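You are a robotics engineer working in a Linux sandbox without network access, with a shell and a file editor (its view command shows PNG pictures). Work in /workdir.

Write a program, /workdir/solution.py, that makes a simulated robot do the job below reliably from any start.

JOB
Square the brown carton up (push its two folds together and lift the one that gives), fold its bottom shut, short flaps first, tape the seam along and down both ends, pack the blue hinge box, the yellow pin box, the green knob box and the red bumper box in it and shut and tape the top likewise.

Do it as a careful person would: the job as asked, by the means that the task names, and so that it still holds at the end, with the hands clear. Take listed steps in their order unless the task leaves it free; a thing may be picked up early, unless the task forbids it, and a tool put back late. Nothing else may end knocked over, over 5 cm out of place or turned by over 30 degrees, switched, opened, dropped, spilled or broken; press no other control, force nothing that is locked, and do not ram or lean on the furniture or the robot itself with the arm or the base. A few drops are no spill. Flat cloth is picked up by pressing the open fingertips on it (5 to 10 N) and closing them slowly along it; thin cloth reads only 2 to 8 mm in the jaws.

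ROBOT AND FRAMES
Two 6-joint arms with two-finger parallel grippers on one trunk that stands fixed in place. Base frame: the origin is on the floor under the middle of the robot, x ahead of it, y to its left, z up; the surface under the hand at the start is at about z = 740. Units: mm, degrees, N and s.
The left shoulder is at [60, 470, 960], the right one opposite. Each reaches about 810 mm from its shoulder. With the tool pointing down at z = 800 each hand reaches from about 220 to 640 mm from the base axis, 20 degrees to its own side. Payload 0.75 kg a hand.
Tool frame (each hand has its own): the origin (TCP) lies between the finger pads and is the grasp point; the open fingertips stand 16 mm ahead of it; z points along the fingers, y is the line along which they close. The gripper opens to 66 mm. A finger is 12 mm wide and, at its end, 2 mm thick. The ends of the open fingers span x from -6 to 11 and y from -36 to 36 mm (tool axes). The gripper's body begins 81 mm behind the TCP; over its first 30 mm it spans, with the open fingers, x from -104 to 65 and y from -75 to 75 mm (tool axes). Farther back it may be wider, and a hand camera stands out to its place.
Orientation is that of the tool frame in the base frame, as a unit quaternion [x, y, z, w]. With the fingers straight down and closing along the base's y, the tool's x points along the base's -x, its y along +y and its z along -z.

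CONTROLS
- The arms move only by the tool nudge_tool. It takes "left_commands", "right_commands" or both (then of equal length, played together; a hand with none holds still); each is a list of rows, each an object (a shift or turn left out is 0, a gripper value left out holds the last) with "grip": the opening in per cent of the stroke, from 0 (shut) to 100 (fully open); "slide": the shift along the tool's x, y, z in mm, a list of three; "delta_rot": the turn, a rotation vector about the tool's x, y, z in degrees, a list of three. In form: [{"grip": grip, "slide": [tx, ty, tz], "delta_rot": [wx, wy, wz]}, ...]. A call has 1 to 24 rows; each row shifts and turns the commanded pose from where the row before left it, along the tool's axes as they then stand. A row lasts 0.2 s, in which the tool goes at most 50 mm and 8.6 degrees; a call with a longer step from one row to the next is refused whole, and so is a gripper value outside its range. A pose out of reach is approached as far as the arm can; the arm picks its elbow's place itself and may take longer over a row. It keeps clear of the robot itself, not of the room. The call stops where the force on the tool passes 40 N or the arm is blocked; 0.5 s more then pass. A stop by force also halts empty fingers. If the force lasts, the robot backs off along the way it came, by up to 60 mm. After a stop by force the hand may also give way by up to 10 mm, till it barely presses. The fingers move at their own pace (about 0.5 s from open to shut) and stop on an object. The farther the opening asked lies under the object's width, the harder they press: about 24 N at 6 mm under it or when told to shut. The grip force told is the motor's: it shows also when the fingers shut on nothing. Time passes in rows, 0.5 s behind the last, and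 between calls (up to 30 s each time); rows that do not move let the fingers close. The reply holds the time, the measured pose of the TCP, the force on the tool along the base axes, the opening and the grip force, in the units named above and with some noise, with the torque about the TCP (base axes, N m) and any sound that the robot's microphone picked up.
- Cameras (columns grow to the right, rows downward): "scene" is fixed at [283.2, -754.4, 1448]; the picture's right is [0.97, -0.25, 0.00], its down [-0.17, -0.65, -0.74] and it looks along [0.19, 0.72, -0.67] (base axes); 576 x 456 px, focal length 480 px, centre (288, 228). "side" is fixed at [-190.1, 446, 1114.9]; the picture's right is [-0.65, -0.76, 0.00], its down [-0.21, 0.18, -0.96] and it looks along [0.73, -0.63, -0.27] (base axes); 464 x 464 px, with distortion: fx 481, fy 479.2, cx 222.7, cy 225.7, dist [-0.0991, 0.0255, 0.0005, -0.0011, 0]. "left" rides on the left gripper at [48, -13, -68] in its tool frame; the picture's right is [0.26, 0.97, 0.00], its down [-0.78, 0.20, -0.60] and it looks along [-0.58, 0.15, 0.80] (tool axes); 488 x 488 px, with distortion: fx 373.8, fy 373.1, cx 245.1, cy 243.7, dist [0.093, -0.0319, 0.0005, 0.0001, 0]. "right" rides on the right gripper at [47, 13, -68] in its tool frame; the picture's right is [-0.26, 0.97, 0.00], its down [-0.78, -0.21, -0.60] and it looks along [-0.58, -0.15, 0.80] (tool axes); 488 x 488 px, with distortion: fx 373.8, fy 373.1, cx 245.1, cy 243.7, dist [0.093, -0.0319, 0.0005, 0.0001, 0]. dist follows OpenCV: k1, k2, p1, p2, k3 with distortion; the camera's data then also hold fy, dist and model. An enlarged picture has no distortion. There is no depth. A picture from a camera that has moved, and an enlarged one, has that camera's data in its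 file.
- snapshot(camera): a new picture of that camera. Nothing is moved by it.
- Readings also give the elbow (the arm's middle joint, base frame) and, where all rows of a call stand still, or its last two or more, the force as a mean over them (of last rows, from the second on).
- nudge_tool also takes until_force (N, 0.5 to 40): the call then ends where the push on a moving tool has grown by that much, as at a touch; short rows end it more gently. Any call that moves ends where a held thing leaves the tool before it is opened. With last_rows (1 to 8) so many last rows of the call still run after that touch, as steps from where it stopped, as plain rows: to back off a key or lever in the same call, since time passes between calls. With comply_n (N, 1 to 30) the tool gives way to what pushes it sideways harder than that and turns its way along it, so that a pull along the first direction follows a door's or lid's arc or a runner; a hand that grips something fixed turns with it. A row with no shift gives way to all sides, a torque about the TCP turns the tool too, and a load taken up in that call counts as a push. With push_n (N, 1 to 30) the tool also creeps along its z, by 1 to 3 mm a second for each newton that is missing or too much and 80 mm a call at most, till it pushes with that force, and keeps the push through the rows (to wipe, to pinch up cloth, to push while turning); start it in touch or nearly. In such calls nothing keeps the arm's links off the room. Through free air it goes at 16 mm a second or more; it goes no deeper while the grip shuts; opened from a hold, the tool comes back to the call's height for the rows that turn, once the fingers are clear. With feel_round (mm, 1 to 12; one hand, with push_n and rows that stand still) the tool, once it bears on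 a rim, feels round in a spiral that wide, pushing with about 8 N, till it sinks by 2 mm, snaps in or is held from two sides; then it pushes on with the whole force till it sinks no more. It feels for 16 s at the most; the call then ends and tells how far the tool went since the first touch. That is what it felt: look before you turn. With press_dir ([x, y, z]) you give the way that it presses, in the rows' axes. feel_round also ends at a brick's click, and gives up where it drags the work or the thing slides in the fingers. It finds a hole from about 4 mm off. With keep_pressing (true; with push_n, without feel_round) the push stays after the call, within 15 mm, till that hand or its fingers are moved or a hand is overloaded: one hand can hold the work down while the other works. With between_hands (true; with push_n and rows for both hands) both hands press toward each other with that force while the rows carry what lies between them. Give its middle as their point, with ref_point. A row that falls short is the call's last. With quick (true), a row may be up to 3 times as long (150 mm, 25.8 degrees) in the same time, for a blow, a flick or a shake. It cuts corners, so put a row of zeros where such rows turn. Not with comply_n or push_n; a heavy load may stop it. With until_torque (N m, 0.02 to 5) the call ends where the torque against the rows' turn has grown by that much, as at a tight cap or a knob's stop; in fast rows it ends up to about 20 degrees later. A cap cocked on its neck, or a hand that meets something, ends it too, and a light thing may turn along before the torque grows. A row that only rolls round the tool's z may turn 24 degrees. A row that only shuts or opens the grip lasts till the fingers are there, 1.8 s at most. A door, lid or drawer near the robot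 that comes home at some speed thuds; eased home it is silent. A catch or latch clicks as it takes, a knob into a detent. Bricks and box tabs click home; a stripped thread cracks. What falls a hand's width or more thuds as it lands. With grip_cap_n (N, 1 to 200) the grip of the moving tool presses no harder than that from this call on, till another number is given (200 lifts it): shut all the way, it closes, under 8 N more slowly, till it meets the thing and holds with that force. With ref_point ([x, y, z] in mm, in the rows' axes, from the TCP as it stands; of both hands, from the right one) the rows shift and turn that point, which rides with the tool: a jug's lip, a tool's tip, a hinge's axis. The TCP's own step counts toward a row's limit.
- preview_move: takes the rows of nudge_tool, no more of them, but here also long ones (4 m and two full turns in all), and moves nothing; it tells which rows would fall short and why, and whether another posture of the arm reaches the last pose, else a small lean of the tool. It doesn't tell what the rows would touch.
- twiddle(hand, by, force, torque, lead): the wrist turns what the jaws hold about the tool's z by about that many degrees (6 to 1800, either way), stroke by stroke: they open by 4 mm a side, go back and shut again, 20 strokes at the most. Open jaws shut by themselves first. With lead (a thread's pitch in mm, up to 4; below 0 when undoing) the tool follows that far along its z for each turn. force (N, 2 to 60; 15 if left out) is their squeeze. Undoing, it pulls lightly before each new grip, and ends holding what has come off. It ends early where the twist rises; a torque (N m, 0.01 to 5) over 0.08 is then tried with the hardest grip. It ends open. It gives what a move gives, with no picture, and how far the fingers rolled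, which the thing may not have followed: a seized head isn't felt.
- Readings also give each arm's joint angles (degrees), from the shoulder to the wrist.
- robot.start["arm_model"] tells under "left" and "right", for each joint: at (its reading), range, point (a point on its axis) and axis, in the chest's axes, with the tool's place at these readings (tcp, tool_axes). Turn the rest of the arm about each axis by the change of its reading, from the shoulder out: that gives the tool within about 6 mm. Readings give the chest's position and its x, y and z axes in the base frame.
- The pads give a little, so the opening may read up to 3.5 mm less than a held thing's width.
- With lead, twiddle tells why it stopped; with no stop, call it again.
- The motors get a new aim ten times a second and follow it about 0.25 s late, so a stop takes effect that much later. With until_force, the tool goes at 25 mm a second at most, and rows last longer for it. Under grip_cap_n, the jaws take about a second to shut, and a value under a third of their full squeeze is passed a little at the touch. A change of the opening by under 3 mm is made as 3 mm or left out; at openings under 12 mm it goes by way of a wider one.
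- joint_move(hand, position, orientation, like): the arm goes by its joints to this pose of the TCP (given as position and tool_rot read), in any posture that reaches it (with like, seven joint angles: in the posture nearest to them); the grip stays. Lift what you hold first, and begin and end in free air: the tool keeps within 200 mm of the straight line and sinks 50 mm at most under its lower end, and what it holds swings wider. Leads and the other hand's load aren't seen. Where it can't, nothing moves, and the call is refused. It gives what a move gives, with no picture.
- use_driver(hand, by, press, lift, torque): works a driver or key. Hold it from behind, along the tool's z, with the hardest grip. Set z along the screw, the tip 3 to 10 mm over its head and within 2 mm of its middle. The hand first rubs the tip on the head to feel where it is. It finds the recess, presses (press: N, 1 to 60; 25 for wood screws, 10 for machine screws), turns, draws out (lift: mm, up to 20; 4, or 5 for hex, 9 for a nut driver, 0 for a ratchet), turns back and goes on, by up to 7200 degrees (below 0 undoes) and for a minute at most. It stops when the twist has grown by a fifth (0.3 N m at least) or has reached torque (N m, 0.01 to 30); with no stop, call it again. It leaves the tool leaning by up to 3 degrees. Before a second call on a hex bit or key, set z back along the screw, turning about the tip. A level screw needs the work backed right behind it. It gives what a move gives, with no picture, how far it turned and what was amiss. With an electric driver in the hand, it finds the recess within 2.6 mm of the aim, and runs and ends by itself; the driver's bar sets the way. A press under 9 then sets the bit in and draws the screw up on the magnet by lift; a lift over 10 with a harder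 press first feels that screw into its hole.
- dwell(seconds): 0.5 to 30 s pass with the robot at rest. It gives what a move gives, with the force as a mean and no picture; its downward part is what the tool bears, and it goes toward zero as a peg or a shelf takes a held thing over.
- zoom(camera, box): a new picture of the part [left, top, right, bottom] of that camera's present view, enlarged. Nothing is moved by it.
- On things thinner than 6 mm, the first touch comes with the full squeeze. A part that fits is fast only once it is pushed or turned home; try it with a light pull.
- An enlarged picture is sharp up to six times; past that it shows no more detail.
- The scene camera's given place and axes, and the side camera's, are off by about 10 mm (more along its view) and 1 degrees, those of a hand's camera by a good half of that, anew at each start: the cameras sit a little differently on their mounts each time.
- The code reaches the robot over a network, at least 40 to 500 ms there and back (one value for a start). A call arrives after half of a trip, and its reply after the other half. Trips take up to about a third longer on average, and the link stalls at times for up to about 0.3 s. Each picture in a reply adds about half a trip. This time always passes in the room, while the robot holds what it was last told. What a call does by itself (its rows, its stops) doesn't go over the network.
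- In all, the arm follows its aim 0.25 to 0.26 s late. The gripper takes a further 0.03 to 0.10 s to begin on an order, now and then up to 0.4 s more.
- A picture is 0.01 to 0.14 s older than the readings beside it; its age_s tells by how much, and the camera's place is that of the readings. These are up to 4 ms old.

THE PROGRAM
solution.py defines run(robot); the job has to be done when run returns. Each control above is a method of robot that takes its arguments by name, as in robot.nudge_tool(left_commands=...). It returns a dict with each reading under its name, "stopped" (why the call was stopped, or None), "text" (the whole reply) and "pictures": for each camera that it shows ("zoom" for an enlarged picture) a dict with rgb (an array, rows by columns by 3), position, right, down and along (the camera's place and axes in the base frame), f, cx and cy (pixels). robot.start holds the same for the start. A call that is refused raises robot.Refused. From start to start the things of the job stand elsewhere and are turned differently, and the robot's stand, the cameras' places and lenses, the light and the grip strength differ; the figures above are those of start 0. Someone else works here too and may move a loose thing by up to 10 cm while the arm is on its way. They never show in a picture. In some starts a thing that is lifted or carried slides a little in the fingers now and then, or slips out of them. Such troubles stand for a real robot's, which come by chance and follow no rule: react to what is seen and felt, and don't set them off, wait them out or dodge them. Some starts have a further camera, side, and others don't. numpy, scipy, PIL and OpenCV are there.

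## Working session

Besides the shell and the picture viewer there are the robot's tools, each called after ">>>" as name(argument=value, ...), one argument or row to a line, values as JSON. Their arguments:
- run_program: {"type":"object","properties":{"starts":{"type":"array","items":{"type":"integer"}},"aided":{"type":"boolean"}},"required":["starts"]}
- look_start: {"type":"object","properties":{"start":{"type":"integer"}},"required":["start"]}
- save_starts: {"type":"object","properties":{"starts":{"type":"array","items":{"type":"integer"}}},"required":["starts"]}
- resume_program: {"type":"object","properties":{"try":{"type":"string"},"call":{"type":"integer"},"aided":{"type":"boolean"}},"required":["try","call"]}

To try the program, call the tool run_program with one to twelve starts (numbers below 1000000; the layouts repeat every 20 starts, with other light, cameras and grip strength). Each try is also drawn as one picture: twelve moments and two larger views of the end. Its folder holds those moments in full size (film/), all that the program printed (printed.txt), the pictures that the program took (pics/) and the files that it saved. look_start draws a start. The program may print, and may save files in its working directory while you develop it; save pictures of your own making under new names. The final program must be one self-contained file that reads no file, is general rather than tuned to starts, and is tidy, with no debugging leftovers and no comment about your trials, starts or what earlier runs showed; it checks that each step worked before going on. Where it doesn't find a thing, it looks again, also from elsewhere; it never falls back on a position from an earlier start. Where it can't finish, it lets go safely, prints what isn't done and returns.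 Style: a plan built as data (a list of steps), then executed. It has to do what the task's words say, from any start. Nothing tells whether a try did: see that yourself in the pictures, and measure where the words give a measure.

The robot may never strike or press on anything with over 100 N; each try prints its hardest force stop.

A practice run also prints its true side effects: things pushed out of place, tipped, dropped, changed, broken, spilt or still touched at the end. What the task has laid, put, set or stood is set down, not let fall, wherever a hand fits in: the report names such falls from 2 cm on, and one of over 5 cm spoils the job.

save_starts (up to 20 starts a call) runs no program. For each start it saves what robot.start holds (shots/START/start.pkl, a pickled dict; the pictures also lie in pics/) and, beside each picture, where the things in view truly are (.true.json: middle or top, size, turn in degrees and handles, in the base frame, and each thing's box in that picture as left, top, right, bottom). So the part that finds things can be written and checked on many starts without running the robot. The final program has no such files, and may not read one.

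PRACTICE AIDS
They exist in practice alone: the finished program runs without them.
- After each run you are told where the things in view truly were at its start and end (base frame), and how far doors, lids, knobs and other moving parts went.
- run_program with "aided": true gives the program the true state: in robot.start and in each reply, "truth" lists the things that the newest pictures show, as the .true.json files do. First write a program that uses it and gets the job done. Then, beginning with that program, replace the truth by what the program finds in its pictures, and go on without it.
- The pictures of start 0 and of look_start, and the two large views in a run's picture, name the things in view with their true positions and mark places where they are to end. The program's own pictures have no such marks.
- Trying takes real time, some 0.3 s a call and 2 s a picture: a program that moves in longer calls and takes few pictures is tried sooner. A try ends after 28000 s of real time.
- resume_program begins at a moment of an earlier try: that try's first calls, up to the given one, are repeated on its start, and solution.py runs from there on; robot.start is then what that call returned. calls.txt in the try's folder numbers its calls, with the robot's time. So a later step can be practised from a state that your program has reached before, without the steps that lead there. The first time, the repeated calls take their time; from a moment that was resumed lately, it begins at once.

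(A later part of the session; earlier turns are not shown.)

```bash
cd /workdir; cat src/00_head.py src/10_arm.py
```

```text
"""Erect a flat carton, tape its bottom, pack four boxes and tape its top.

Lengths are in mm and angles in degrees, in the robot's base frame.
"""
import cv2
import numpy as np
from scipy.ndimage import map_coordinates
from scipy.optimize import least_squares
from scipy.spatial.distance import cdist
from scipy.spatial.transform import Rotation

HANDS = ("left", "right")
X, Y, Z = np.eye(3)


class Failed(Exception):
    """A step did not work out."""


# ---------------------------------------------------------------- geometry

def vec(*v):
    return np.array(v, float)


def norm(v):
    return float(np.linalg.norm(v))


def unit(v):
    v = np.asarray(v, float)
    return v / np.linalg.norm(v, axis=-1, keepdims=True)


def sin(a):
    return np.sin(np.radians(a))


def cos(a):
    return np.cos(np.radians(a))


def atan2(y, x):
    return np.degrees(np.arctan2(y, x))


def wrap(a, period=360.0):
    return (a + period / 2) % period - period / 2


def rx(a):
    c, s = cos(a), sin(a)
    return np.array([[1, 0, 0], [0, c, -s], [0, s, c]])


def ry(a):
    c, s = cos(a), sin(a)
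    return np.array([[c, 0, s], [0, 1, 0], [-s, 0, c]])


def rz(a):
    c, s = cos(a), sin(a)
    return np.array([[c, -s, 0], [s, c, 0], [0, 0, 1]])


def turn(rotvec):
    return cv2.Rodrigues(np.radians(np.asarray(rotvec, float)))[0]


def turn_of(matrix):
    return np.degrees(Rotation.from_matrix(matrix).as_rotvec())


def axes(z, y=None, x=None):
    """Axes with this z, and y (or x) as near as can be to the one given."""
    z = unit(z)
    x = unit(np.cross(y, z) if x is None else x - z * (z @ x))
    return np.column_stack([x, np.cross(z, x), z])


class Pose:
    """A rigid frame; `pose @ other` chains frames, `pose(points)` maps points.

    As a goal for a hand it may also carry the force (N) that the hand is to exert there.
    """
    force = np.zeros(3)

    def __init__(self, p=(0, 0, 0), R=None):
        self.p = np.array(p, float)
        self.R = np.eye(3) if R is None else np.array(R, float)

    def __matmul__(self, other):
        return Pose(self(other.p), self.R @ other.R)

    def __call__(self, points):
        return np.asarray(points, float) @ self.R.T + self.p

    def __add__(self, shift):
        return Pose(self.p + shift, self.R)

    def __sub__(self, shift):
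        return Pose(self.p - shift, self.R)

    def inv(self):
        return Pose(-self.R.T @ self.p, self.R.T)

    def pushing(self, force):
        pose = Pose(self.p, self.R)
        pose.force = np.asarray(force, float)
        return pose

    def back(self, distance):
        return self + -distance * self.R[:, 2]

    def turned(self, rotvec, about):
        R = turn(rotvec)
        return Pose(about + R @ (self.p - about), R @ self.R)

    def toward(self, other, share):
        return Pose(self.p + share * (other.p - self.p),
                    self.R @ turn(share * turn_of(self.R.T @ other.R))
                    ).pushing(self.force + share * (other.force - self.force))

    def gap(self, other):
        return norm(other.p - self.p), norm(turn_of(self.R.T @ other.R))

    @property
    def yaw(self):
        return atan2(self.R[1, 0], self.R[0, 0])


def small_pose(six):
    return Pose(six[:3], turn(six[3:6]))


# ---------------------------------------------------------------- the robot

class Arm:
    """Kinematics of one arm, with the corrections that calibration finds.

    Joint angles are kept in the right arm's sense; the left arm mirrors them.
    """
    UPPER = vec(59.55, 0, 300)
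    FORE, HAND = 300.0, 199.7
    LOW = vec(-175, -104, 2, -175, -105, -175)
    HIGH = vec(175, 70, 178, 175, 126, 175)
    STIFFNESS = vec(1350, 4500, 3800, 800, 1600, 250)   # N mm for each degree
    BODY = np.array([(0, -48, -89, 34), (0, 0, -89, 34), (0, 48, -89, 34), (46, -14, -80, 25), (46, 14, -80, 25),
                     (-74, 0, -140, 36), (0, 0, -130, 45), (0, 0, -170, 38)])   # balls: x, y, z, radius
    FRICTION = vec(0.26, 0.6, 0.43, 0.17, 0.13, 0.32)   # degrees that a joint stops short

    def __init__(self, name, start):
        self.name = name
        self.side = 1 if name == "left" else -1
        self.mirror = vec(-1, 1, 1, -1, 1, -1) if name == "left" else np.ones(6)
        self.shoulder = vec(*start["arm_model"][name]["point"][1]) + np.round(start["chest position"])
        self.zero = np.zeros(6)
        self.mount = Pose()
        self.given_camera = self.read_pose(start).inv() @ picture_pose(start["pictures"][name])

    def read_pose(self, reply):
        return Pose(reply[self.name + "_position"],
                    Rotation.from_quat(reply[self.name + "_tool_rot"]).as_matrix())

    def read_joints(self, reply):
        coarse = np.delete(reply[self.name + "_joint angles"], 2) * self.mirror
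        fine = self.joints(self.read_pose(reply), coarse)
        return coarse if fine is None or np.abs(fine - coarse).max() > 1 else fine

    def links(self, q):
        """Elbow, wrist and tool pose at these joint angles."""
        upper = rz(q[0]) @ ry(q[1])
        fore = upper @ ry(q[2])
        elbow = self.shoulder + upper @ self.UPPER
        wrist = elbow + self.FORE * fore[:, 2]
        R = fore @ rz(q[3]) @ ry(q[4]) @ rz(q[5])
        return elbow, wrist, Pose(wrist + self.HAND * R[:, 2], R)

    def tool(self, q):
        return self.links(q)[2]

    def balls(self, postures, width, held):
        """Centres (for each posture) and radii of balls that fill the arm, its hand and what it holds."""
        q = np.atleast_2d(postures)
        upper = Rotation.from_euler("ZY", q[:, :2], degrees=True)
        fore = Rotation.from_euler("ZY", np.c_[q[:, 0], q[:, 1] + q[:, 2]], degrees=True)
        R = (fore * Rotation.from_euler("ZYZ", q[:, 3:], degrees=True)).as_matrix()
        elbow = self.shoulder + upper.apply(self.UPPER)
        wrist = elbow + fore.apply(self.FORE * Z)
        fingers = [(3, s * (width / 2 + 1 + 0.22 * d), 16 - d, 5 + 0.3 * d) for s in (1, -1) for d in (5, 22, 45, 70)]
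        own = np.vstack([fingers, self.BODY, *held])
        hand = wrist[:, None] + np.einsum("nij,mj->nmi", R, own[:, :3] + self.HAND * Z)
        forearm = np.linspace(wrist, elbow, 7, axis=1)
        return np.concatenate([hand, forearm], 1), np.r_[own[:, 3], [36] * 7]

    def give(self, q, force, at=None):
        """How far the soft joints have to be aimed past q to exert a force, at the TCP or at a point."""
        elbow, wrist, tool = self.links(q)
        across = rz(q[0]) @ Y
        fore = rz(q[0]) @ ry(q[1] + q[2])
        shafts = [Z, across, across, fore[:, 2], fore @ rz(q[3]) @ Y, tool.R[:, 2]]
        levers = (tool.p if at is None else at) - np.array([self.shoulder] * 2 + [elbow] + [wrist] * 3)
        return (np.cross(shafts, levers) @ force) / self.STIFFNESS

    def sag(self, q):
        """How far the joints have to be aimed past q to carry the arm itself."""
        elbow, _, tool = self.links(q)
        return self.give(q, 12 * Z, elbow) * (0, 1, 0, 0, 0, 0) + self.give(q, 6.2 * Z, tool.back(120).p)

    def joints(self, pose, near=None):
        """Joint angles that give this tool pose, or None if it is too far."""
        w = pose.p - self.HAND * pose.R[:, 2] - self.shoulder
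        r, d, a = np.hypot(w[0], w[1]), norm(w), norm(self.UPPER)
        c = (a * a + d * d - self.FORE ** 2) / (2 * a * d)
        if abs(c) > 1:
            return None
        upper = atan2(r, w[2]) - np.degrees(np.arccos(c))
        fore = atan2(r - a * sin(upper), w[2] - a * cos(upper)) % 360
        waist, lift = atan2(w[1], w[0]), upper - atan2(self.UPPER[0], self.UPPER[2])
        M = (rz(waist) @ ry(fore)).T @ pose.R
        bend = np.degrees(np.arccos(np.clip(M[2, 2], -1, 1)))
        both = [vec(waist, lift, fore - lift, atan2(s * M[1, 2], s * M[0, 2]), s * bend,
                    atan2(s * M[2, 1], -s * M[2, 0])) for s in (1, -1)]
        if near is None:
            return both[0]
        return near + min((wrap(q - near) for q in both), key=lambda dq: np.abs(dq).sum())

    def ways(self, poses):
        """For both postures of the wrist: the margin left on a way through these poses, and the first angles."""
        first = self.joints(poses[0])
        if first is None:
            return [(-99.0, None)]
        ways = []
        for start in (wrap(first), wrap(first * (1, 1, 1, 1, -1, 1) + (0, 0, 0, 180, 0, 180))):
            q, room = start, self.margin(start)
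            for a, b in zip(poses, poses[1:]):
                for share in np.linspace(0, 1, 2 + int(a.gap(b)[1] / 8 + a.gap(b)[0] / 50))[1:]:
                    q = self.joints(a.toward(b, share), q)
                    room = min(room, self.margin(q))
            ways.append((room, start))
        return ways

    def room(self, poses):
        return max(room for room, _ in self.ways(poses))

    def posture(self, poses, near):
        """Joint angles for the first of these poses from which the arm can go through them all."""
        ways = [(min(room, 8) - np.abs(q - near).sum() / 200, q) for room, q in self.ways(poses) if room > 1.5]
        if not ways:
            raise Failed(f"the {self.name} hand cannot reach {poses[0].p.round()}")
        return max(ways, key=lambda way: way[0])[1]

    def margin(self, q):
        """Degrees left to the nearest joint limit, for true joint angles."""
        if q is None:
            return -99.0
        return min((q - self.zero - self.LOW).min(), (self.HIGH - q + self.zero).min())

    @property
    def camera(self):
        """The hand camera's true pose in the tool frame."""
        return self.mount @ self.given_camera


def picture_pose(picture):
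    R = np.column_stack([picture["right"], picture["down"], picture["along"]])
    return Pose(picture["position"], Rotation.from_matrix(R).as_matrix())


class View:
    """A picture together with the pose and the lens of its camera."""

    def __init__(self, picture, camera):
        self.camera = camera
        self.rgb = picture["rgb"]
        self.given = self.pose = picture_pose(picture)
        self.focal = vec(picture["f"], picture.get("fy", picture["f"]))
        self.centre = vec(picture["cx"], picture["cy"])
        self.dist = np.array(picture.get("dist", np.zeros(5)), float)
        self.joints = self.width = None

    def pixels(self, points, pose=None):
        """Where points show; those behind or far beside the camera land far outside."""
        local = (pose or self.pose).inv()(points)
        xy = local[..., :2] / np.maximum(local[..., 2:], 1e-3)
        r2 = np.minimum((xy ** 2).sum(-1, keepdims=True), 1.5)
        xy = xy * (1 + self.dist[0] * r2 + self.dist[1] * r2 ** 2)
        return np.clip(xy * self.focal + self.centre - 0.5, -1e4, 1e4)

    def local_rays(self, pixels):
        xy = seen = (np.asarray(pixels, float) + 0.5 - self.centre) / self.focal
        for _ in range(6):
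            r2 = (xy ** 2).sum(-1, keepdims=True)
            xy = seen / (1 + self.dist[0] * r2 + self.dist[1] * r2 ** 2)
        return unit(np.concatenate([xy, np.ones_like(xy[..., :1])], -1))

    def on_level(self, pixels, z):
        """The points at height z that show at these pixels."""
        rays = self.local_rays(pixels) @ self.pose.R.T
        return self.pose.p + rays * (z - self.pose.p[2]) / np.minimum(rays[..., 2:], -1e-3)

    def inside(self, pixels, border=3):
        size = vec(*self.rgb.shape[1::-1])
        return ((pixels >= border) & (pixels <= size - 1 - border)).all(-1)


class Rig:
    """Moves the two arms in true (calibrated) coordinates and takes their pictures.

    The joints are soft, so each command is aimed off by what friction, sag and
    the wanted force will take away.
    """
    STROKE = 66.0

    def __init__(self, robot):
        self.robot = robot
        self.reply = robot.start
        self.arms = {h: Arm(h, robot.start) for h in HANDS}
        self.sent, self.aim, self.push, self.trend, self.trim, self.load = {}, {}, {}, {}, {}, {}
        self.held = {hand: [] for hand in HANDS}   # balls in the tool frame
        self.point = {hand: np.zeros(3) for hand in HANDS}   # where in the tool frame forces act
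        self.blocks = {}                           # what to keep clear of: name -> (pose, half sizes)
        for hand in HANDS:
            self.load[hand] = (0.0, np.zeros(3))
            self.take_over(hand)

    def take_over(self, hand):
        """The robot has dropped its command and holds the measured pose."""
        self.sent[hand] = self.arms[hand].read_pose(self.reply)
        self.aim[hand] = self.arms[hand].read_joints(self.reply)
        self.push[hand], self.trend[hand], self.trim[hand] = np.zeros(3), np.zeros(6), np.zeros(6)

    def joints(self, hand):
        return self.arms[hand].read_joints(self.reply) + self.arms[hand].zero

    def pose(self, hand):
        return self.arms[hand].tool(self.joints(hand))

    def aimed(self, hand):
        return self.arms[hand].tool(self.aim[hand] + self.arms[hand].zero).pushing(self.push[hand])

    def width(self, hand):
        return self.reply[hand + "_gripper_width"]

    def call(self, control, **arguments):
        self.reply = getattr(self.robot, control)(**arguments)
        return self.reply

    def wait(self, seconds=0.5):
        self.call("dwell", seconds=seconds)

    def grip(self, hand, width, **options):
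        """Set the opening in mm; returns the opening that the fingers came to."""
        rows = [{"grip": float(np.clip(100 * width / self.STROKE, 0, 100))}]
        self.call("nudge_tool", **{hand + "_commands": rows}, **options)
        if self.reply["stopped"]:
            self.take_over(hand)
        return self.width(hand)

    def command(self, hand, q, force):
        """The pose to send so that the arm comes to these true joint angles."""
        arm, (weight, middle) = self.arms[hand], self.load[hand]
        read = q - arm.zero
        self.trend[hand] = np.clip(self.trend[hand] + (read - self.aim[hand]) / 0.2, -1, 1)
        self.aim[hand], self.push[hand] = read, force
        return arm.tool(read + arm.FRICTION * self.trend[hand] + self.trim[hand] + arm.sag(q)
                        + arm.give(q, force, arm.tool(q)(self.point[hand]))
                        + arm.give(q, weight * Z, arm.tool(q)(middle)))

    def play(self, tracks, **options):
        """Run equally long lists of (true joint angles, force); True if not stopped."""
        rows = {h: [] for h in tracks}
        for points in zip(*tracks.values()):
            goals = {h: self.command(h, *point) for h, point in zip(tracks, points)}
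            count = max(1, int(np.ceil(max(np.divide(self.sent[h].gap(goals[h]), (48, 8.3)).max() for h in goals))))
            for hand, goal in goals.items():
                for left in range(count, 0, -1):
                    pose = self.sent[hand].toward(goal, 1 / left)
                    step, self.sent[hand] = self.sent[hand].inv() @ pose, pose
                    rows[hand].append({"slide": step.p.tolist(), "delta_rot": turn_of(step.R).tolist()})
        for first in range(0, len(rows[hand]), 24):
            self.call("nudge_tool", **{h + "_commands": r[first:first + 24] for h, r in rows.items()}, **options)
            if self.reply["stopped"]:
                for hand in tracks:
                    self.take_over(hand)
                return False
        return True

    def tracks(self, paths, step=35.0, swing=7.0):
        """Joint angles and forces along straight lines through equally many poses for each hand."""
        here = {h: self.aimed(h) for h in paths}
        tracks = {h: [(self.aim[h] + self.arms[h].zero, None)] for h in paths}
        for goals in zip(*paths.values()):
            gaps = np.array([(*here[h].gap(goal), norm(goal.force - here[h].force)) for h, goal in zip(paths, goals)])
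            done, stride = 0.0, 1 / max(1, np.ceil((gaps / (step, swing, step)).max()))
            while done < 0.9999:
                for share in np.minimum(1, done + stride / 2 ** np.arange(6)):
                    poses = {h: here[h].toward(goal, share) for h, goal in zip(paths, goals)}
                    joints = {h: self.arms[h].joints(poses[h], tracks[h][-1][0]) for h in paths}
                    for hand, q in joints.items():
                        if self.arms[hand].margin(q) < 1.5:
                            raise Failed(f"the {hand} hand cannot reach {poses[hand].p.round()}")
                    if all(np.abs(q - tracks[h][-1][0]).max() < 11 for h, q in joints.items()):
                        break
                for hand in paths:
                    tracks[hand].append((joints[hand], poses[hand].force))
                done = share
            here = dict(zip(paths, goals))
        return {h: track[1:] for h, track in tracks.items()}

    def move_both(self, paths, step=35.0, swing=7.0, **options):
        return self.play(self.tracks(paths, step, swing), **options)

    def move(self, hand, *poses, **options):
        return self.move_both({hand: poses}, **options)

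    def swing(self, goals, step=38.0):
        """Go to these true joint angles (a set for each hand), straight in joint space."""
        starts = {h: self.aim[h] + self.arms[h].zero for h in goals}
        count = 1
        for hand, goal in goals.items():
            self.trim[hand] = np.zeros(6)
            poses = [self.arms[hand].tool(q) for q in np.linspace(starts[hand], goal, 13)]
            gaps = np.array([a.gap(b) for a, b in zip(poses, poses[1:])])
            count = max(count, int(np.ceil(12 * (gaps / (step, step / 5)).max())))
        return self.play({h: [(q, np.zeros(3)) for q in np.linspace(starts[h], goal, count + 1)[1:]]
                          for h, goal in goals.items()})

    def clearance(self, hand, postures, but=()):
        """For each posture, how near the arm comes to a block or to the other arm."""
        other = HANDS[1 - HANDS.index(hand)]
        centres, radii = self.arms[hand].balls(postures, self.width(hand), self.held[hand])
        theirs, sizes = self.arms[other].balls(self.joints(other), self.width(other), self.held[other])
        gaps = [(cdist(centres.reshape(-1, 3), theirs[0]) - sizes).min(1).reshape(len(centres), -1)]
        for name, (pose, half) in self.blocks.items():
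            if name not in but:
                beyond = np.abs(pose.inv()(centres)) - half
                gaps.append(np.linalg.norm(np.maximum(beyond, 0), axis=-1) + np.minimum(beyond.max(-1), 0))
        return (np.min(gaps, 0) - radii).min(1)

    def route(self, hand, goal, room=30.0):
        """Postures to swing through so that the arm gets to the goal clear of everything."""
        arm, weights = self.arms[hand], vec(7, 7, 5, 2.5, 3.5, 1.5)
        ends = np.array([self.aim[hand] + arm.zero, goal])
        near = self.clearance(hand, ends) - 2

        def length(*postures):
            return np.linalg.norm(np.diff(postures, axis=0) * weights, axis=1).sum()

        def free(a, b):
            postures = np.linspace(a, b, 2 + int(length(a, b) / 15))
            away = np.linalg.norm((postures[:, None] - ends) * weights, axis=-1)
            return (self.clearance(hand, postures) >= np.minimum(room, (near + 0.12 * away).min(1))).all()

        if free(*ends):
            return [goal]
        random, reached, routes = np.random.default_rng(0), ([], []), []
        for i in range(900):
            middle = ends[0] + random.uniform() * (ends[1] - ends[0])
            via = np.clip(middle + random.normal(size=6) * (50 + i / 3) / weights,
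                          arm.LOW + arm.zero + 5, arm.HIGH + arm.zero - 5)
            linked = [free(end, via) for end in ends]
            if all(linked):
                routes.append([via, goal])
            elif any(linked):
                side = linked.index(True)
                reached[side].append(via)
                for other in sorted(reached[1 - side], key=lambda q: length(q, via))[:2]:
                    if free(via, other):
                        routes.append([other, via, goal] if side else [via, other, goal])
            if len(routes) >= 12:
                break
        if not routes:
            raise Failed(f"the {hand} arm finds no free way")
        return min(routes, key=lambda vias: length(ends[0], *vias))

    def travel(self, hand, *poses, step=38.0):
        """Go through free air to the first of these poses, in a posture that suits them all."""
        self.go(hand, self.arms[hand].posture(poses, self.joints(hand)), step)

    def go(self, hand, goal, step=38.0):
        for _ in range(3):
            if all(self.swing({hand: q}, step) for q in self.route(hand, goal)):
                if np.abs(self.joints(hand) - goal).max() > 30:
                    self.jump(hand, goal)
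                return
        raise Failed(f"the {hand} arm is held up on its way")

    def jump(self, hand, q):
        """Let the robot find its own way to these true joint angles; the command is then known exactly."""
        arm = self.arms[hand]
        pose = arm.tool(q - arm.zero)
        self.call("joint_move", hand=hand, position=pose.p.tolist(),
                  orientation=Rotation.from_matrix(pose.R).as_quat().tolist(),
                  like=np.insert((q - arm.zero) * arm.mirror, 2, 0).tolist())
        self.take_over(hand)
        if not self.reply["stopped"]:
            self.sent[hand], self.aim[hand] = pose, q - arm.zero

    def settle(self, hands, within=1.0, tries=4):
        """In free air, aim off by what the joints still fall short."""
        for _ in range(tries):
            off = [h for h in hands if max(self.pose(h).gap(self.aimed(h))) > within]
            if not off:
                return
            for hand in off:
                miss = self.aim[hand] - self.arms[hand].read_joints(self.reply)
                self.trim[hand] = self.trim[hand] + 0.8 * miss
                self.trend[hand] = np.clip(self.trend[hand] + miss / 0.4, -1, 1)
            self.move_both({h: [self.aimed(h)] for h in off})

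    def look(self, hand):
        view = View(self.robot.snapshot(camera=hand)["pictures"][hand], hand)
        arm = self.arms[hand]
        view.joints, view.width = arm.read_joints(self.reply), self.width(hand)
        view.pose = self.true_camera(view, arm.zero, arm.mount)
        return view

    def true_camera(self, view, zero, mount):
        arm = self.arms[view.camera]
        return arm.tool(view.joints + zero) @ mount @ arm.tool(view.joints).inv() @ view.given
```

```bash
cd /workdir; cat src/20_calib.py src/30_things.py dev/devtools.py dev/x.sh dev/mk.sh dev/dry.py
```

```text
# ---------------------------------------------------------------- calibration

# Postures that show the bench from many sides, in an order that is free to swing through.
SURVEY = {
    "left": [(-80, 38, 34, 60, 118, 49), (-39, 40, 30, -30, 71, -100), (-72, 8, 95, 34, 43, -144),
             (-80, -21, 134, 50, 73, -8), (1, 34, 70, -52, 100, 43), (1, -8, 125, -64, 71, 17)],
    "right": [(-9, -6, 95, 59, 81, 73), (-20, 8, 106, 42, 90, -64), (71, -19, 136, -56, 80, -8),
              (65, 40, 59, -58, 103, -53), (53, 48, 30, -18, 109, 76), (62, -9, 105, -29, 33, 148)],
}
PARKED = {"left": vec(-15, -25, 115, 0, 85, -15), "right": vec(15, -25, 115, 0, 85, 15)}

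# Outline of an open finger as its hand camera sees it, in the tool frame: (from, to, samples).
FINGER_OUTLINE = [((-18.0, 37.4, -27.7), (-3.4, 33.3, 11.8), 14),
                  ((0.8, 32.8, 16.4), (5.8, 32.8, 16.4), 5),
                  ((8.8, 35.9, 13.5), (15.1, 49.9, -18.2), 14)]


def sample(image, pixels):
    return map_coordinates(image, [pixels[..., 1], pixels[..., 0]], order=1, mode="nearest")


def fit_mount(arm, views):
    """How the camera sits on the hand, from where its open fingers show."""
    view = views[0]
    brightest = np.sort([v.rgb[..., 0] for v in views], axis=0)[-2:].mean(0)
    image = np.log(cv2.GaussianBlur(brightest, (0, 0), 0.8) + 25)
    flips = [vec(1, s, 1) for s in (1, -1)]
    points = np.vstack([np.linspace(a, b, n) * f for f in flips for a, b, n in FINGER_OUTLINE])
    along = np.vstack([[unit(np.subtract(b, a)) * f * f[1]] * n for f in flips for a, b, n in FINGER_OUTLINE])
    six = np.zeros(6)

    def shown(six, points):
        return view.pixels(points, small_pose(six) @ arm.given_camera)

    for reach in (70, 45, 25, 12, 6, 3):
        here = shown(six, points)
        outward = unit(shown(six, points + 0.1 * along) - here)[:, ::-1] * (1, -1)
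        offsets = np.arange(-reach, reach + 0.1, 0.25)
        profile = sample(image, here[:, None] + offsets[:, None] * outward[:, None])
        rise = np.exp(profile[:, 6:]) - np.exp(profile[:, :-6]) if reach < 4 else profile[:, 6:] - profile[:, :-6]
        edge = here + offsets[3:-3][rise.argmax(1), None] * outward
        good = view.inside(edge) & (rise.max(1) > 0.15)
        six = least_squares(
            lambda s: np.r_[((shown(s, points) - edge) * outward).sum(1)[good] / max(0.5, reach / 8),
                            s / (6, 6, 6, 0.7, 0.7, 0.7)], six, loss="soft_l1").x
    return six


def match_views(views):
    """Pairs of rays (view, ray, view, ray) that show the same spot."""
    sift = cv2.SIFT_create(1500, contrastThreshold=0.015)
    found = []
    for view in views:
        keys, marks = sift.detectAndCompute(cv2.cvtColor(view.rgb, cv2.COLOR_RGB2GRAY), None)
        found.append((view.local_rays([np.subtract(k.pt, 0.25) for k in keys]),
                      np.sqrt(marks / marks.sum(1, keepdims=True))))
    pairs = []
    for i, (rays_i, marks_i) in enumerate(found):
        for j, (rays_j, marks_j) in enumerate(found[:i]):
            alike = marks_i @ marks_j.T
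            best = np.argpartition(-alike, 1, axis=1)[:, :2]
            unlike = 1 - np.take_along_axis(alike, best, 1)
            good = (unlike[:, 0] < 0.58 * unlike[:, 1]) & (alike.argmax(0)[best[:, 0]] == np.arange(len(best)))
            a, b = rays_i[good], rays_j[best[good, 0]]
            moved = np.linalg.norm(a - b, axis=1) > 0.02
            a, b = a[moved], b[moved]
            if len(a) < 12:
                continue
            _, fits = cv2.findEssentialMat(a[:, :2] / a[:, 2:], b[:, :2] / b[:, 2:], np.eye(3),
                                           cv2.RANSAC, 0.999, 1 / 374)
            if fits is not None and fits.sum() >= 10:
                pairs += [(i, p, j, q) for p, q, ok in zip(a, b, fits[:, 0]) if ok]
    return pairs


def fit_joint_zeros(rig, views):
    """Find the joints' zeros and the cameras' mounts that make all views agree.

    Returns for each hand how many matched spots bear the result out.
    """
    pairs = match_views(views)
    if not pairs:
        return dict.fromkeys(HANDS, 0)
    first, rays_a, second, rays_b = (np.array(column) for column in zip(*pairs))
    count = len(views)
    prior = np.concatenate([np.r_[np.zeros(6), fit_mount(rig.arms[h], [v for v in views if v.camera == h])]
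                            for h in HANDS] + [np.zeros(6 * count)])
    spread = np.r_[[1, 1, 1, 3, 3, 5, 0.8, 0.8, 0.8, 0.3, 0.3, 0.3] * 2, [0.5, 0.5, 0.5, 0.1, 0.1, 0.1] * count]
    state = prior.copy()

    def camera(i, state):
        own = state[12 * HANDS.index(views[i].camera):][:12]
        pose, slack = rig.true_camera(views[i], own[:6], small_pose(own[6:])), state[24 + 6 * i:][:6]
        return Pose(pose.p + slack[:3], turn(slack[3:]) @ pose.R)

    for scale in (30, 20, 10, 10, 5, 3, 2, 1, 1, 0.7, 0.5, 0.5):
        poses = [camera(i, state) for i in range(count)]
        chain = np.zeros((count, 6, len(state)))
        for i, pose in enumerate(poses):
            chain[i, :, 24 + 6 * i:30 + 6 * i] = np.eye(6)
            for k in 12 * HANDS.index(views[i].camera) + np.arange(12):
                other = camera(i, state + 0.01 * (np.arange(len(state)) == k))
                chain[i, :, k] = np.r_[other.p - pose.p, turn_of(other.R @ pose.R.T)] / 0.01
        places, turns = np.array([p.p for p in poses]), np.array([p.R for p in poses])
        a, b = np.einsum("nij,nj->ni", turns[first], rays_a), np.einsum("nij,nj->ni", turns[second], rays_b)
        base, normal = places[second] - places[first], np.cross(a, b)
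        by_a, by_b = np.cross(a, np.cross(b, base)), np.cross(b, np.cross(base, a))
        pixel = np.sqrt((by_a ** 2 + by_b ** 2).sum(1)) / views[0].focal[0]
        miss = (base * normal).sum(1) / pixel
        across = normal - unit(base) * (normal * unit(base)).sum(1, keepdims=True)
        slope = (np.einsum("ni,nik->nk", np.c_[-across, np.radians(by_a)], chain[first])
                 + np.einsum("ni,nik->nk", np.c_[across, np.radians(by_b)], chain[second]))
        weight = 1 / (1 + (miss / scale) ** 2) / scale
        slope *= (weight / pixel)[:, None]
        state -= np.linalg.solve(slope.T @ slope + np.diag(spread ** -2),
                                 slope.T @ (miss * weight) + (state - prior) / spread ** 2)
    for k, hand in enumerate(HANDS):
        rig.arms[hand].zero = state[12 * k:12 * k + 6]
        rig.arms[hand].mount = small_pose(state[12 * k + 6:12 * k + 12])
    for i, view in enumerate(views):
        view.pose = camera(i, state)
    owners = np.array([v.camera for v in views])[np.r_[first, second]][np.tile(np.abs(miss) < 1, 2)]
    return {h: int((owners == h).sum()) for h in HANDS}


def survey(rig):
    views = []
    for hand in HANDS:
        rig.swing(PARKED)
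        for posture in SURVEY[hand]:
            rig.swing({hand: vec(*posture)})
            rig.wait()
            views.append(rig.look(hand))
    rig.swing(PARKED)
    return views


# ---------------------------------------------------------------- the things of the job

TABLE = 740.0

# The carton's frame lies in the middle of its walls: x toward the left (short) wall,
# y toward the back (long) wall, z toward its top. Lengths run between the creases.
LENGTH, WIDTH, BOARD = 240.0, 170.0, 3.5
LONG_CREASE, SHORT_CREASE, FLAP = 50.6, 47.0, 85.5

# ---- development helpers
import os,pickle,hashlib,time
from PIL import Image
np.set_printoptions(precision=1,suppress=True,linewidth=200)
def start_key(robot):
    m=robot.start['pictures']['scene']['position'] if 'scene' in robot.start.get('pictures',{}) else None
    return None if m is None else '_'.join(str(int(round(v))) for v in m)
def save_view(v,name):
    Image.fromarray(v.rgb).save(name+'.png'); pickle.dump(v.__dict__|{'given':(v.given.p,v.given.R),'pose':(v.pose.p,v.pose.R)},open(name+'.pkl','wb'))
def load_view(f):
    d=pickle.load(open(f,'rb')); v=View.__new__(View); v.__dict__.update(d); v.given=Pose(*d['given']); v.pose=Pose(*d['pose']); return v
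class Counting:
    def __init__(s,robot,n=0): s._r=robot; s.n=n; s.start=robot.start; s.Refused=robot.Refused; s.truth=robot.start.get('truth')
    def __getattr__(s,name):
        f=getattr(s._r,name)
        def g(**kw):
            s.n+=1; r=f(**kw)
            if r.get('truth'): s.truth=r['truth']
            if r.get('stopped'): print(f'   #{s.n} stopped:',r['stopped'])
            for k in r:
                if 'sound' in k or 'heard' in k: print(f'   #{s.n}',k,r[k])
            odd=[l for l in r.get('text','').splitlines() if not l.startswith(('clock','left','right','chest','heard','truth')) and name in('nudge_tool','joint_move')]
            if odd and not r.get('stopped'): print(f'   #{s.n} text:',str(odd)[:400])
            return r
        return g
def start_no(): return os.getcwd().split('start')[-1].split('_')[0]
def dev_rig(robot):
    rig=Rig(Counting(robot)); f=f'/workdir/cal/{start_no()}.pk'
    for h in HANDS: rig.jump(h,PARKED[h])
    if os.path.exists(f):
        for h,(z,p,R) in pickle.load(open(f,'rb')).items(): rig.arms[h].zero=z; rig.arms[h].mount=Pose(p,R)
    else:
        views=survey(rig); print(fit_joint_zeros(rig,views)); os.makedirs('/workdir/cal',exist_ok=True)
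        for i,v in enumerate(views): save_view(v,f'/workdir/cal/{start_no()}_{i:02d}')
        pickle.dump({h:(a.zero,a.mount.p,a.mount.R) for h,a in rig.arms.items()},open(f,'wb'))
    return rig
class _P(pickle.Pickler):
    def persistent_id(s,o):
        if isinstance(o,type) and globals().get(o.__name__) is o and o.__name__ not in('Rotation',): return 'c:'+o.__name__
        if isinstance(o,Counting): return 'robot'
def checkpoint(obj,name):
    rig=obj if isinstance(obj,Rig) else obj.rig
    rig.wait()
    with open(name+'.ck','wb') as f: pickle.dump(rig.robot.n,f); _P(f).dump(obj)
    print('CHECKPOINT',name,rig.robot.n)
def restore(robot,path):
    with open('/workdir/runs/'+path+'.ck','rb') as f:
        c=Counting(robot,pickle.load(f))
        class U(pickle.Unpickler):
            def persistent_load(s,i): return c if i=='robot' else globals()[i[2:]]
        o=U(f).load(); rig=o if isinstance(o,Rig) else o.rig
        if not hasattr(rig,'held'): rig.held={h:[] for h in HANDS}; rig.blocks={}
        if not hasattr(rig,'point'): rig.point={h:np.zeros(3) for h in HANDS}
        return o
def things(rig): return {t['name'].replace('brown carton ','').replace('brown ',''):t for t in rig.robot.truth or []}
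def tell(rig,tag='',hands=HANDS,more=()):
    T=things(rig); s=f'#{rig.robot.n} {tag}'
    for h in hands: s+=f" {h[0].upper()}{rig.pose(h).p.round().astype(int).tolist()} e{(rig.pose(h).p-rig.aimed(h).p).round().astype(int).tolist()} f{np.round(force(rig,h)).astype(int).tolist()} w{rig.width(h):.0f}"
    for n in('carton',)+tuple(more):
        if n in T: t=T[n]; s+=f" | {n} {[int(v) for v in t['centre']]} y{t.get('yaw')} t{t.get('tilt')}"
    s+=' '+' '.join(f"{''.join(w[0] for w in n.split()[:2])}{t['now']:.0f}" for n,t in sorted(T.items()) if 'now' in t and n not in('back wall','left wall') and (abs(t['now'])>1))
    print(s.replace(', ',','))
    log(rig,tag)
LOG=[]
def log(rig,tag=''):
    LOG.append(dict(tag=tag,aim={h:rig.arms[h].joints(rig.sent[h],rig.aim[h]) for h in HANDS},nom=dict(rig.aim),trend=dict(rig.trend),q={h:rig.arms[h].read_joints(rig.reply) for h in HANDS},reply={k:v for k,v in rig.reply.items() if k not in('pictures','text')}))
    pickle.dump(LOG,open('log.pk','wb'))
def shot(rig,cam,name,at=None,size=250):
    if cam in HANDS and at is None: v=rig.look(cam); save_view(v,name); return v
    if at is None: p=rig.robot.snapshot(camera=cam)['pictures'][cam]
    else:
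        v=rig.look(cam) if cam in HANDS else View(pickle.load(open(f'/workdir/shots/{int(start_no())%20}/start.pkl','rb'))['pictures'][cam],cam)
        u=v.pixels(vec(*at)); r=size*v.focal[0]/norm(vec(*at)-v.pose.p)
        H,W=v.rgb.shape[:2]
        p=rig.robot.zoom(camera=cam,box=[int(max(0,u[0]-r)),int(max(0,u[1]-r)),int(min(W,u[0]+r)),int(min(H,u[1]+r))])['pictures']['zoom']
    v=View(p,cam); save_view(v,name); return v
def tip(p,R): return Pose(vec(*p)-R@vec(3,0,16),R)
def chisel(p,heading,pitch,width=66):
    d=unit(heading); z=d*cos(pitch)-Z*sin(pitch); R=axes(z,x=-X)
    s=np.sign(R[2,1]); 
    return Pose(vec(*p)-R@vec(3,-s*(width/2+1),16),R)
def lowtip(rig,h,width=66):
    P=rig.pose(h); s=np.sign(P.R[2,1]); return P(vec(3,-s*(width/2+1),16))
def gun_in_hand(rig,h='right'):
    t=things(rig)['red tape gun']; P=rig.pose(h).inv(); c=P(t['centre']); hd=P(t['handles'][0]); d=c-hd
    print('    gun in hand: centre',c,'handle',hd,'phi %.1f'%atan2(-d[0],d[2]),'world',t['centre'],t['yaw'],t['tilt'],t['foot_top_z'])
    return c,hd
def true_hold(rig,h='right'):
    t=things(rig)['red tape gun']; P=rig.pose(h).inv(); c=P(t['centre']); hd=P(t['handles'][0]); d=c-hd
    u=unit(d*[1,0,1]); v=Y*np.sign(d[1]); R=np.column_stack([u,v,np.cross(u,v)])
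    R=R@rz(np.sign(d[1])*0+ (atan2(abs(d[1]),norm(d*[1,0,1]))-atan2(17,93.4)))
    return Pose(c,R)
ROLLER=vec(143.5,-46.5,0)
def gun_pose(p,t,lean):
    t=unit(t); u=-Z*cos(lean)-t*sin(lean); v=-t*cos(lean)+Z*sin(lean); R=np.column_stack([u,v,np.cross(u,v)])
    return Pose(vec(*p)-R@ROLLER,R)
def roller(rig,h='right'): return (rig.pose(h)@true_hold(rig,h))(ROLLER)
def true_carton(rig,refresh=False):
    if refresh: rig.robot.snapshot(camera='scene'); rig.wait()
    T=things(rig); th=90.
    for n in('left wall','right wall'):
        if n in T: th=T[n]['now']
    if 'back wall' in T: th=180-T['back wall']['now']
    d=vec(-cos(th),sin(th),0); n=vec(sin(th),cos(th),0)
    W={'front':-85*d-Y*1.75,'back':85*d+Y*1.75,'left':120*X+1.75*n,'right':-120*X-1.75*n}
    A=[];B=[]
    for k,w in W.items():
        t=T.get('carton' if k=='front' else k+' wall')
        if t: A.append(w);B.append(t['centre'])
        for e,s in(('top',1),('bottom',-1)):
            t=T.get(f'{k} {e} flap')
            if t: A.append(w+Z*s*(50.6 if k in('front','back') else 47));B.append(t['pivot'])
    A=np.array(A);B=np.array(B); R=Rotation.align_vectors(B-B.mean(0),A-A.mean(0))[0].as_matrix()
    K=Pose(B.mean(0)-R@A.mean(0),R); return K,th
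def say_carton(rig,tag=''):
    K,th=true_carton(rig); print('   ',tag,'K',K.p,'yaw %.1f'%K.yaw,'Z',K.R[:,2]*100,'th',th)
def upright(K):
    x=K.R[:,0]*np.sign(K.R[1,0]-0.5*K.R[0,0]); return Pose(K.p,axes(Z,x=x))
def span(lo,hi): return Pose((vec(*lo)+hi)/2),(vec(*hi)-lo)/2
def furnish(rig,U=None,half=(126,91,136)):
    rig.blocks.update(table=span((255,-900,0),(1100,400,740)),platform=span((-400,-330,0),(185,330,840)),leaflet=span((610,-480,740),(900,20,1010)),
      gun=span((300,-650,740),(640,-470,800)),boxes=span((350,10,740),(530,240,792)))
    if U is not None: rig.blocks['carton']=(U,vec(*half))
def force_from(arm,aim,q,trend):
    J=np.column_stack([arm.give(q+arm.zero,e) for e in np.eye(3)]); d=aim-q-arm.sag(q+arm.zero)-arm.FRICTION*trend
    w=1/(arm.FRICTION+0.1); return np.linalg.lstsq(J*w[:,None],d*w,rcond=None)[0]
def force(rig,h): a=rig.arms[h]; return force_from(a,a.joints(rig.sent[h],rig.aim[h]),a.read_joints(rig.reply),rig.trend[h])
DRYK=[None]
#!/bin/bash
cd /workdir; F="dev/flaps.py dev/gun.py dev/shut.py dev/clamp.py dev/shut2.py dev/tape.py dev/pack.py $@"; python3 dev/dry.py $F && dev/mk.sh $F
#!/bin/bash
cd /workdir; cat src/[0-8]*.py dev/devtools.py "$@" > solution.py
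"""dry run: python3 dev/dry.py dev/eN.py  (kinematics only; truth frozen at the checkpoint)"""
import sys,os
exec(open('/workdir/dev/off.py').read())
for f in sys.argv[1:]: exec(compile(open(f).read(),f,'exec'))
_tell=tell
os.makedirs('/workdir/tmp/dry_start17',exist_ok=True); os.chdir('/workdir/tmp/dry_start17')
class Dry:
    Refused=ValueError
    def __init__(s): s.start={}; s.rig=None; s.low={h:99 for h in HANDS}
    def any(s,**kw):
        r=dict(s.rig.reply); r['stopped']=None
        for h in HANDS:
            a=s.rig.arms[h]; P=a.tool(s.rig.aim[h]); r[h+'_position']=P.p; r[h+'_tool_rot']=Rotation.from_matrix(P.R).as_quat()
            r[h+'_joint angles']=np.insert(s.rig.aim[h]*a.mirror,2,0)
            for row in kw.get(h+'_commands',[]):
                if 'grip' in row: r[h+'_gripper_width']=max(row['grip']*0.66,0)
        return r
    def __getattr__(s,n): return s.any
dry=Dry(); _restore=restore
def restore(robot,path):
    o=_restore(robot,path); rig=o if isinstance(o,Rig) else o.rig; dry.rig=rig; rig.robot.truth=rig.reply.get('truth'); return o
def shot(*a,**k): pass
def checkpoint(*a): pass
SG={h:99 for h in HANDS}; _cmd=Rig.command; CL={h:99 for h in HANDS}
def _c(s,h,q,f):
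    dry.low[h]=min(dry.low[h],s.arms[h].margin(q)); SG[h]=min(SG[h],abs(q[4])); CL[h]=min(CL[h],s.clearance(h,q,but=('carton',))[0]); return _cmd(s,h,q,f)
Rig.command=_c
def tell(rig,tag="",*a,**k):
    print(tag,*[f'{h[0]}{rig.joints(h).round().astype(int).tolist()} m{dry.low[h]:.0f} c{CL[h]:.0f}'.replace(', ',',') for h in HANDS if dry.low[h]<99]); CL.update({h:99 for h in HANDS}); dry.low={h:99 for h in HANDS}
def say_carton(*a): pass
DRYK=[None]; tell=_tell
_tc=true_carton
def true_carton(rig,r=False): return (DRYK[0],90) if DRYK[0] else _tc(rig)
run(dry)
```

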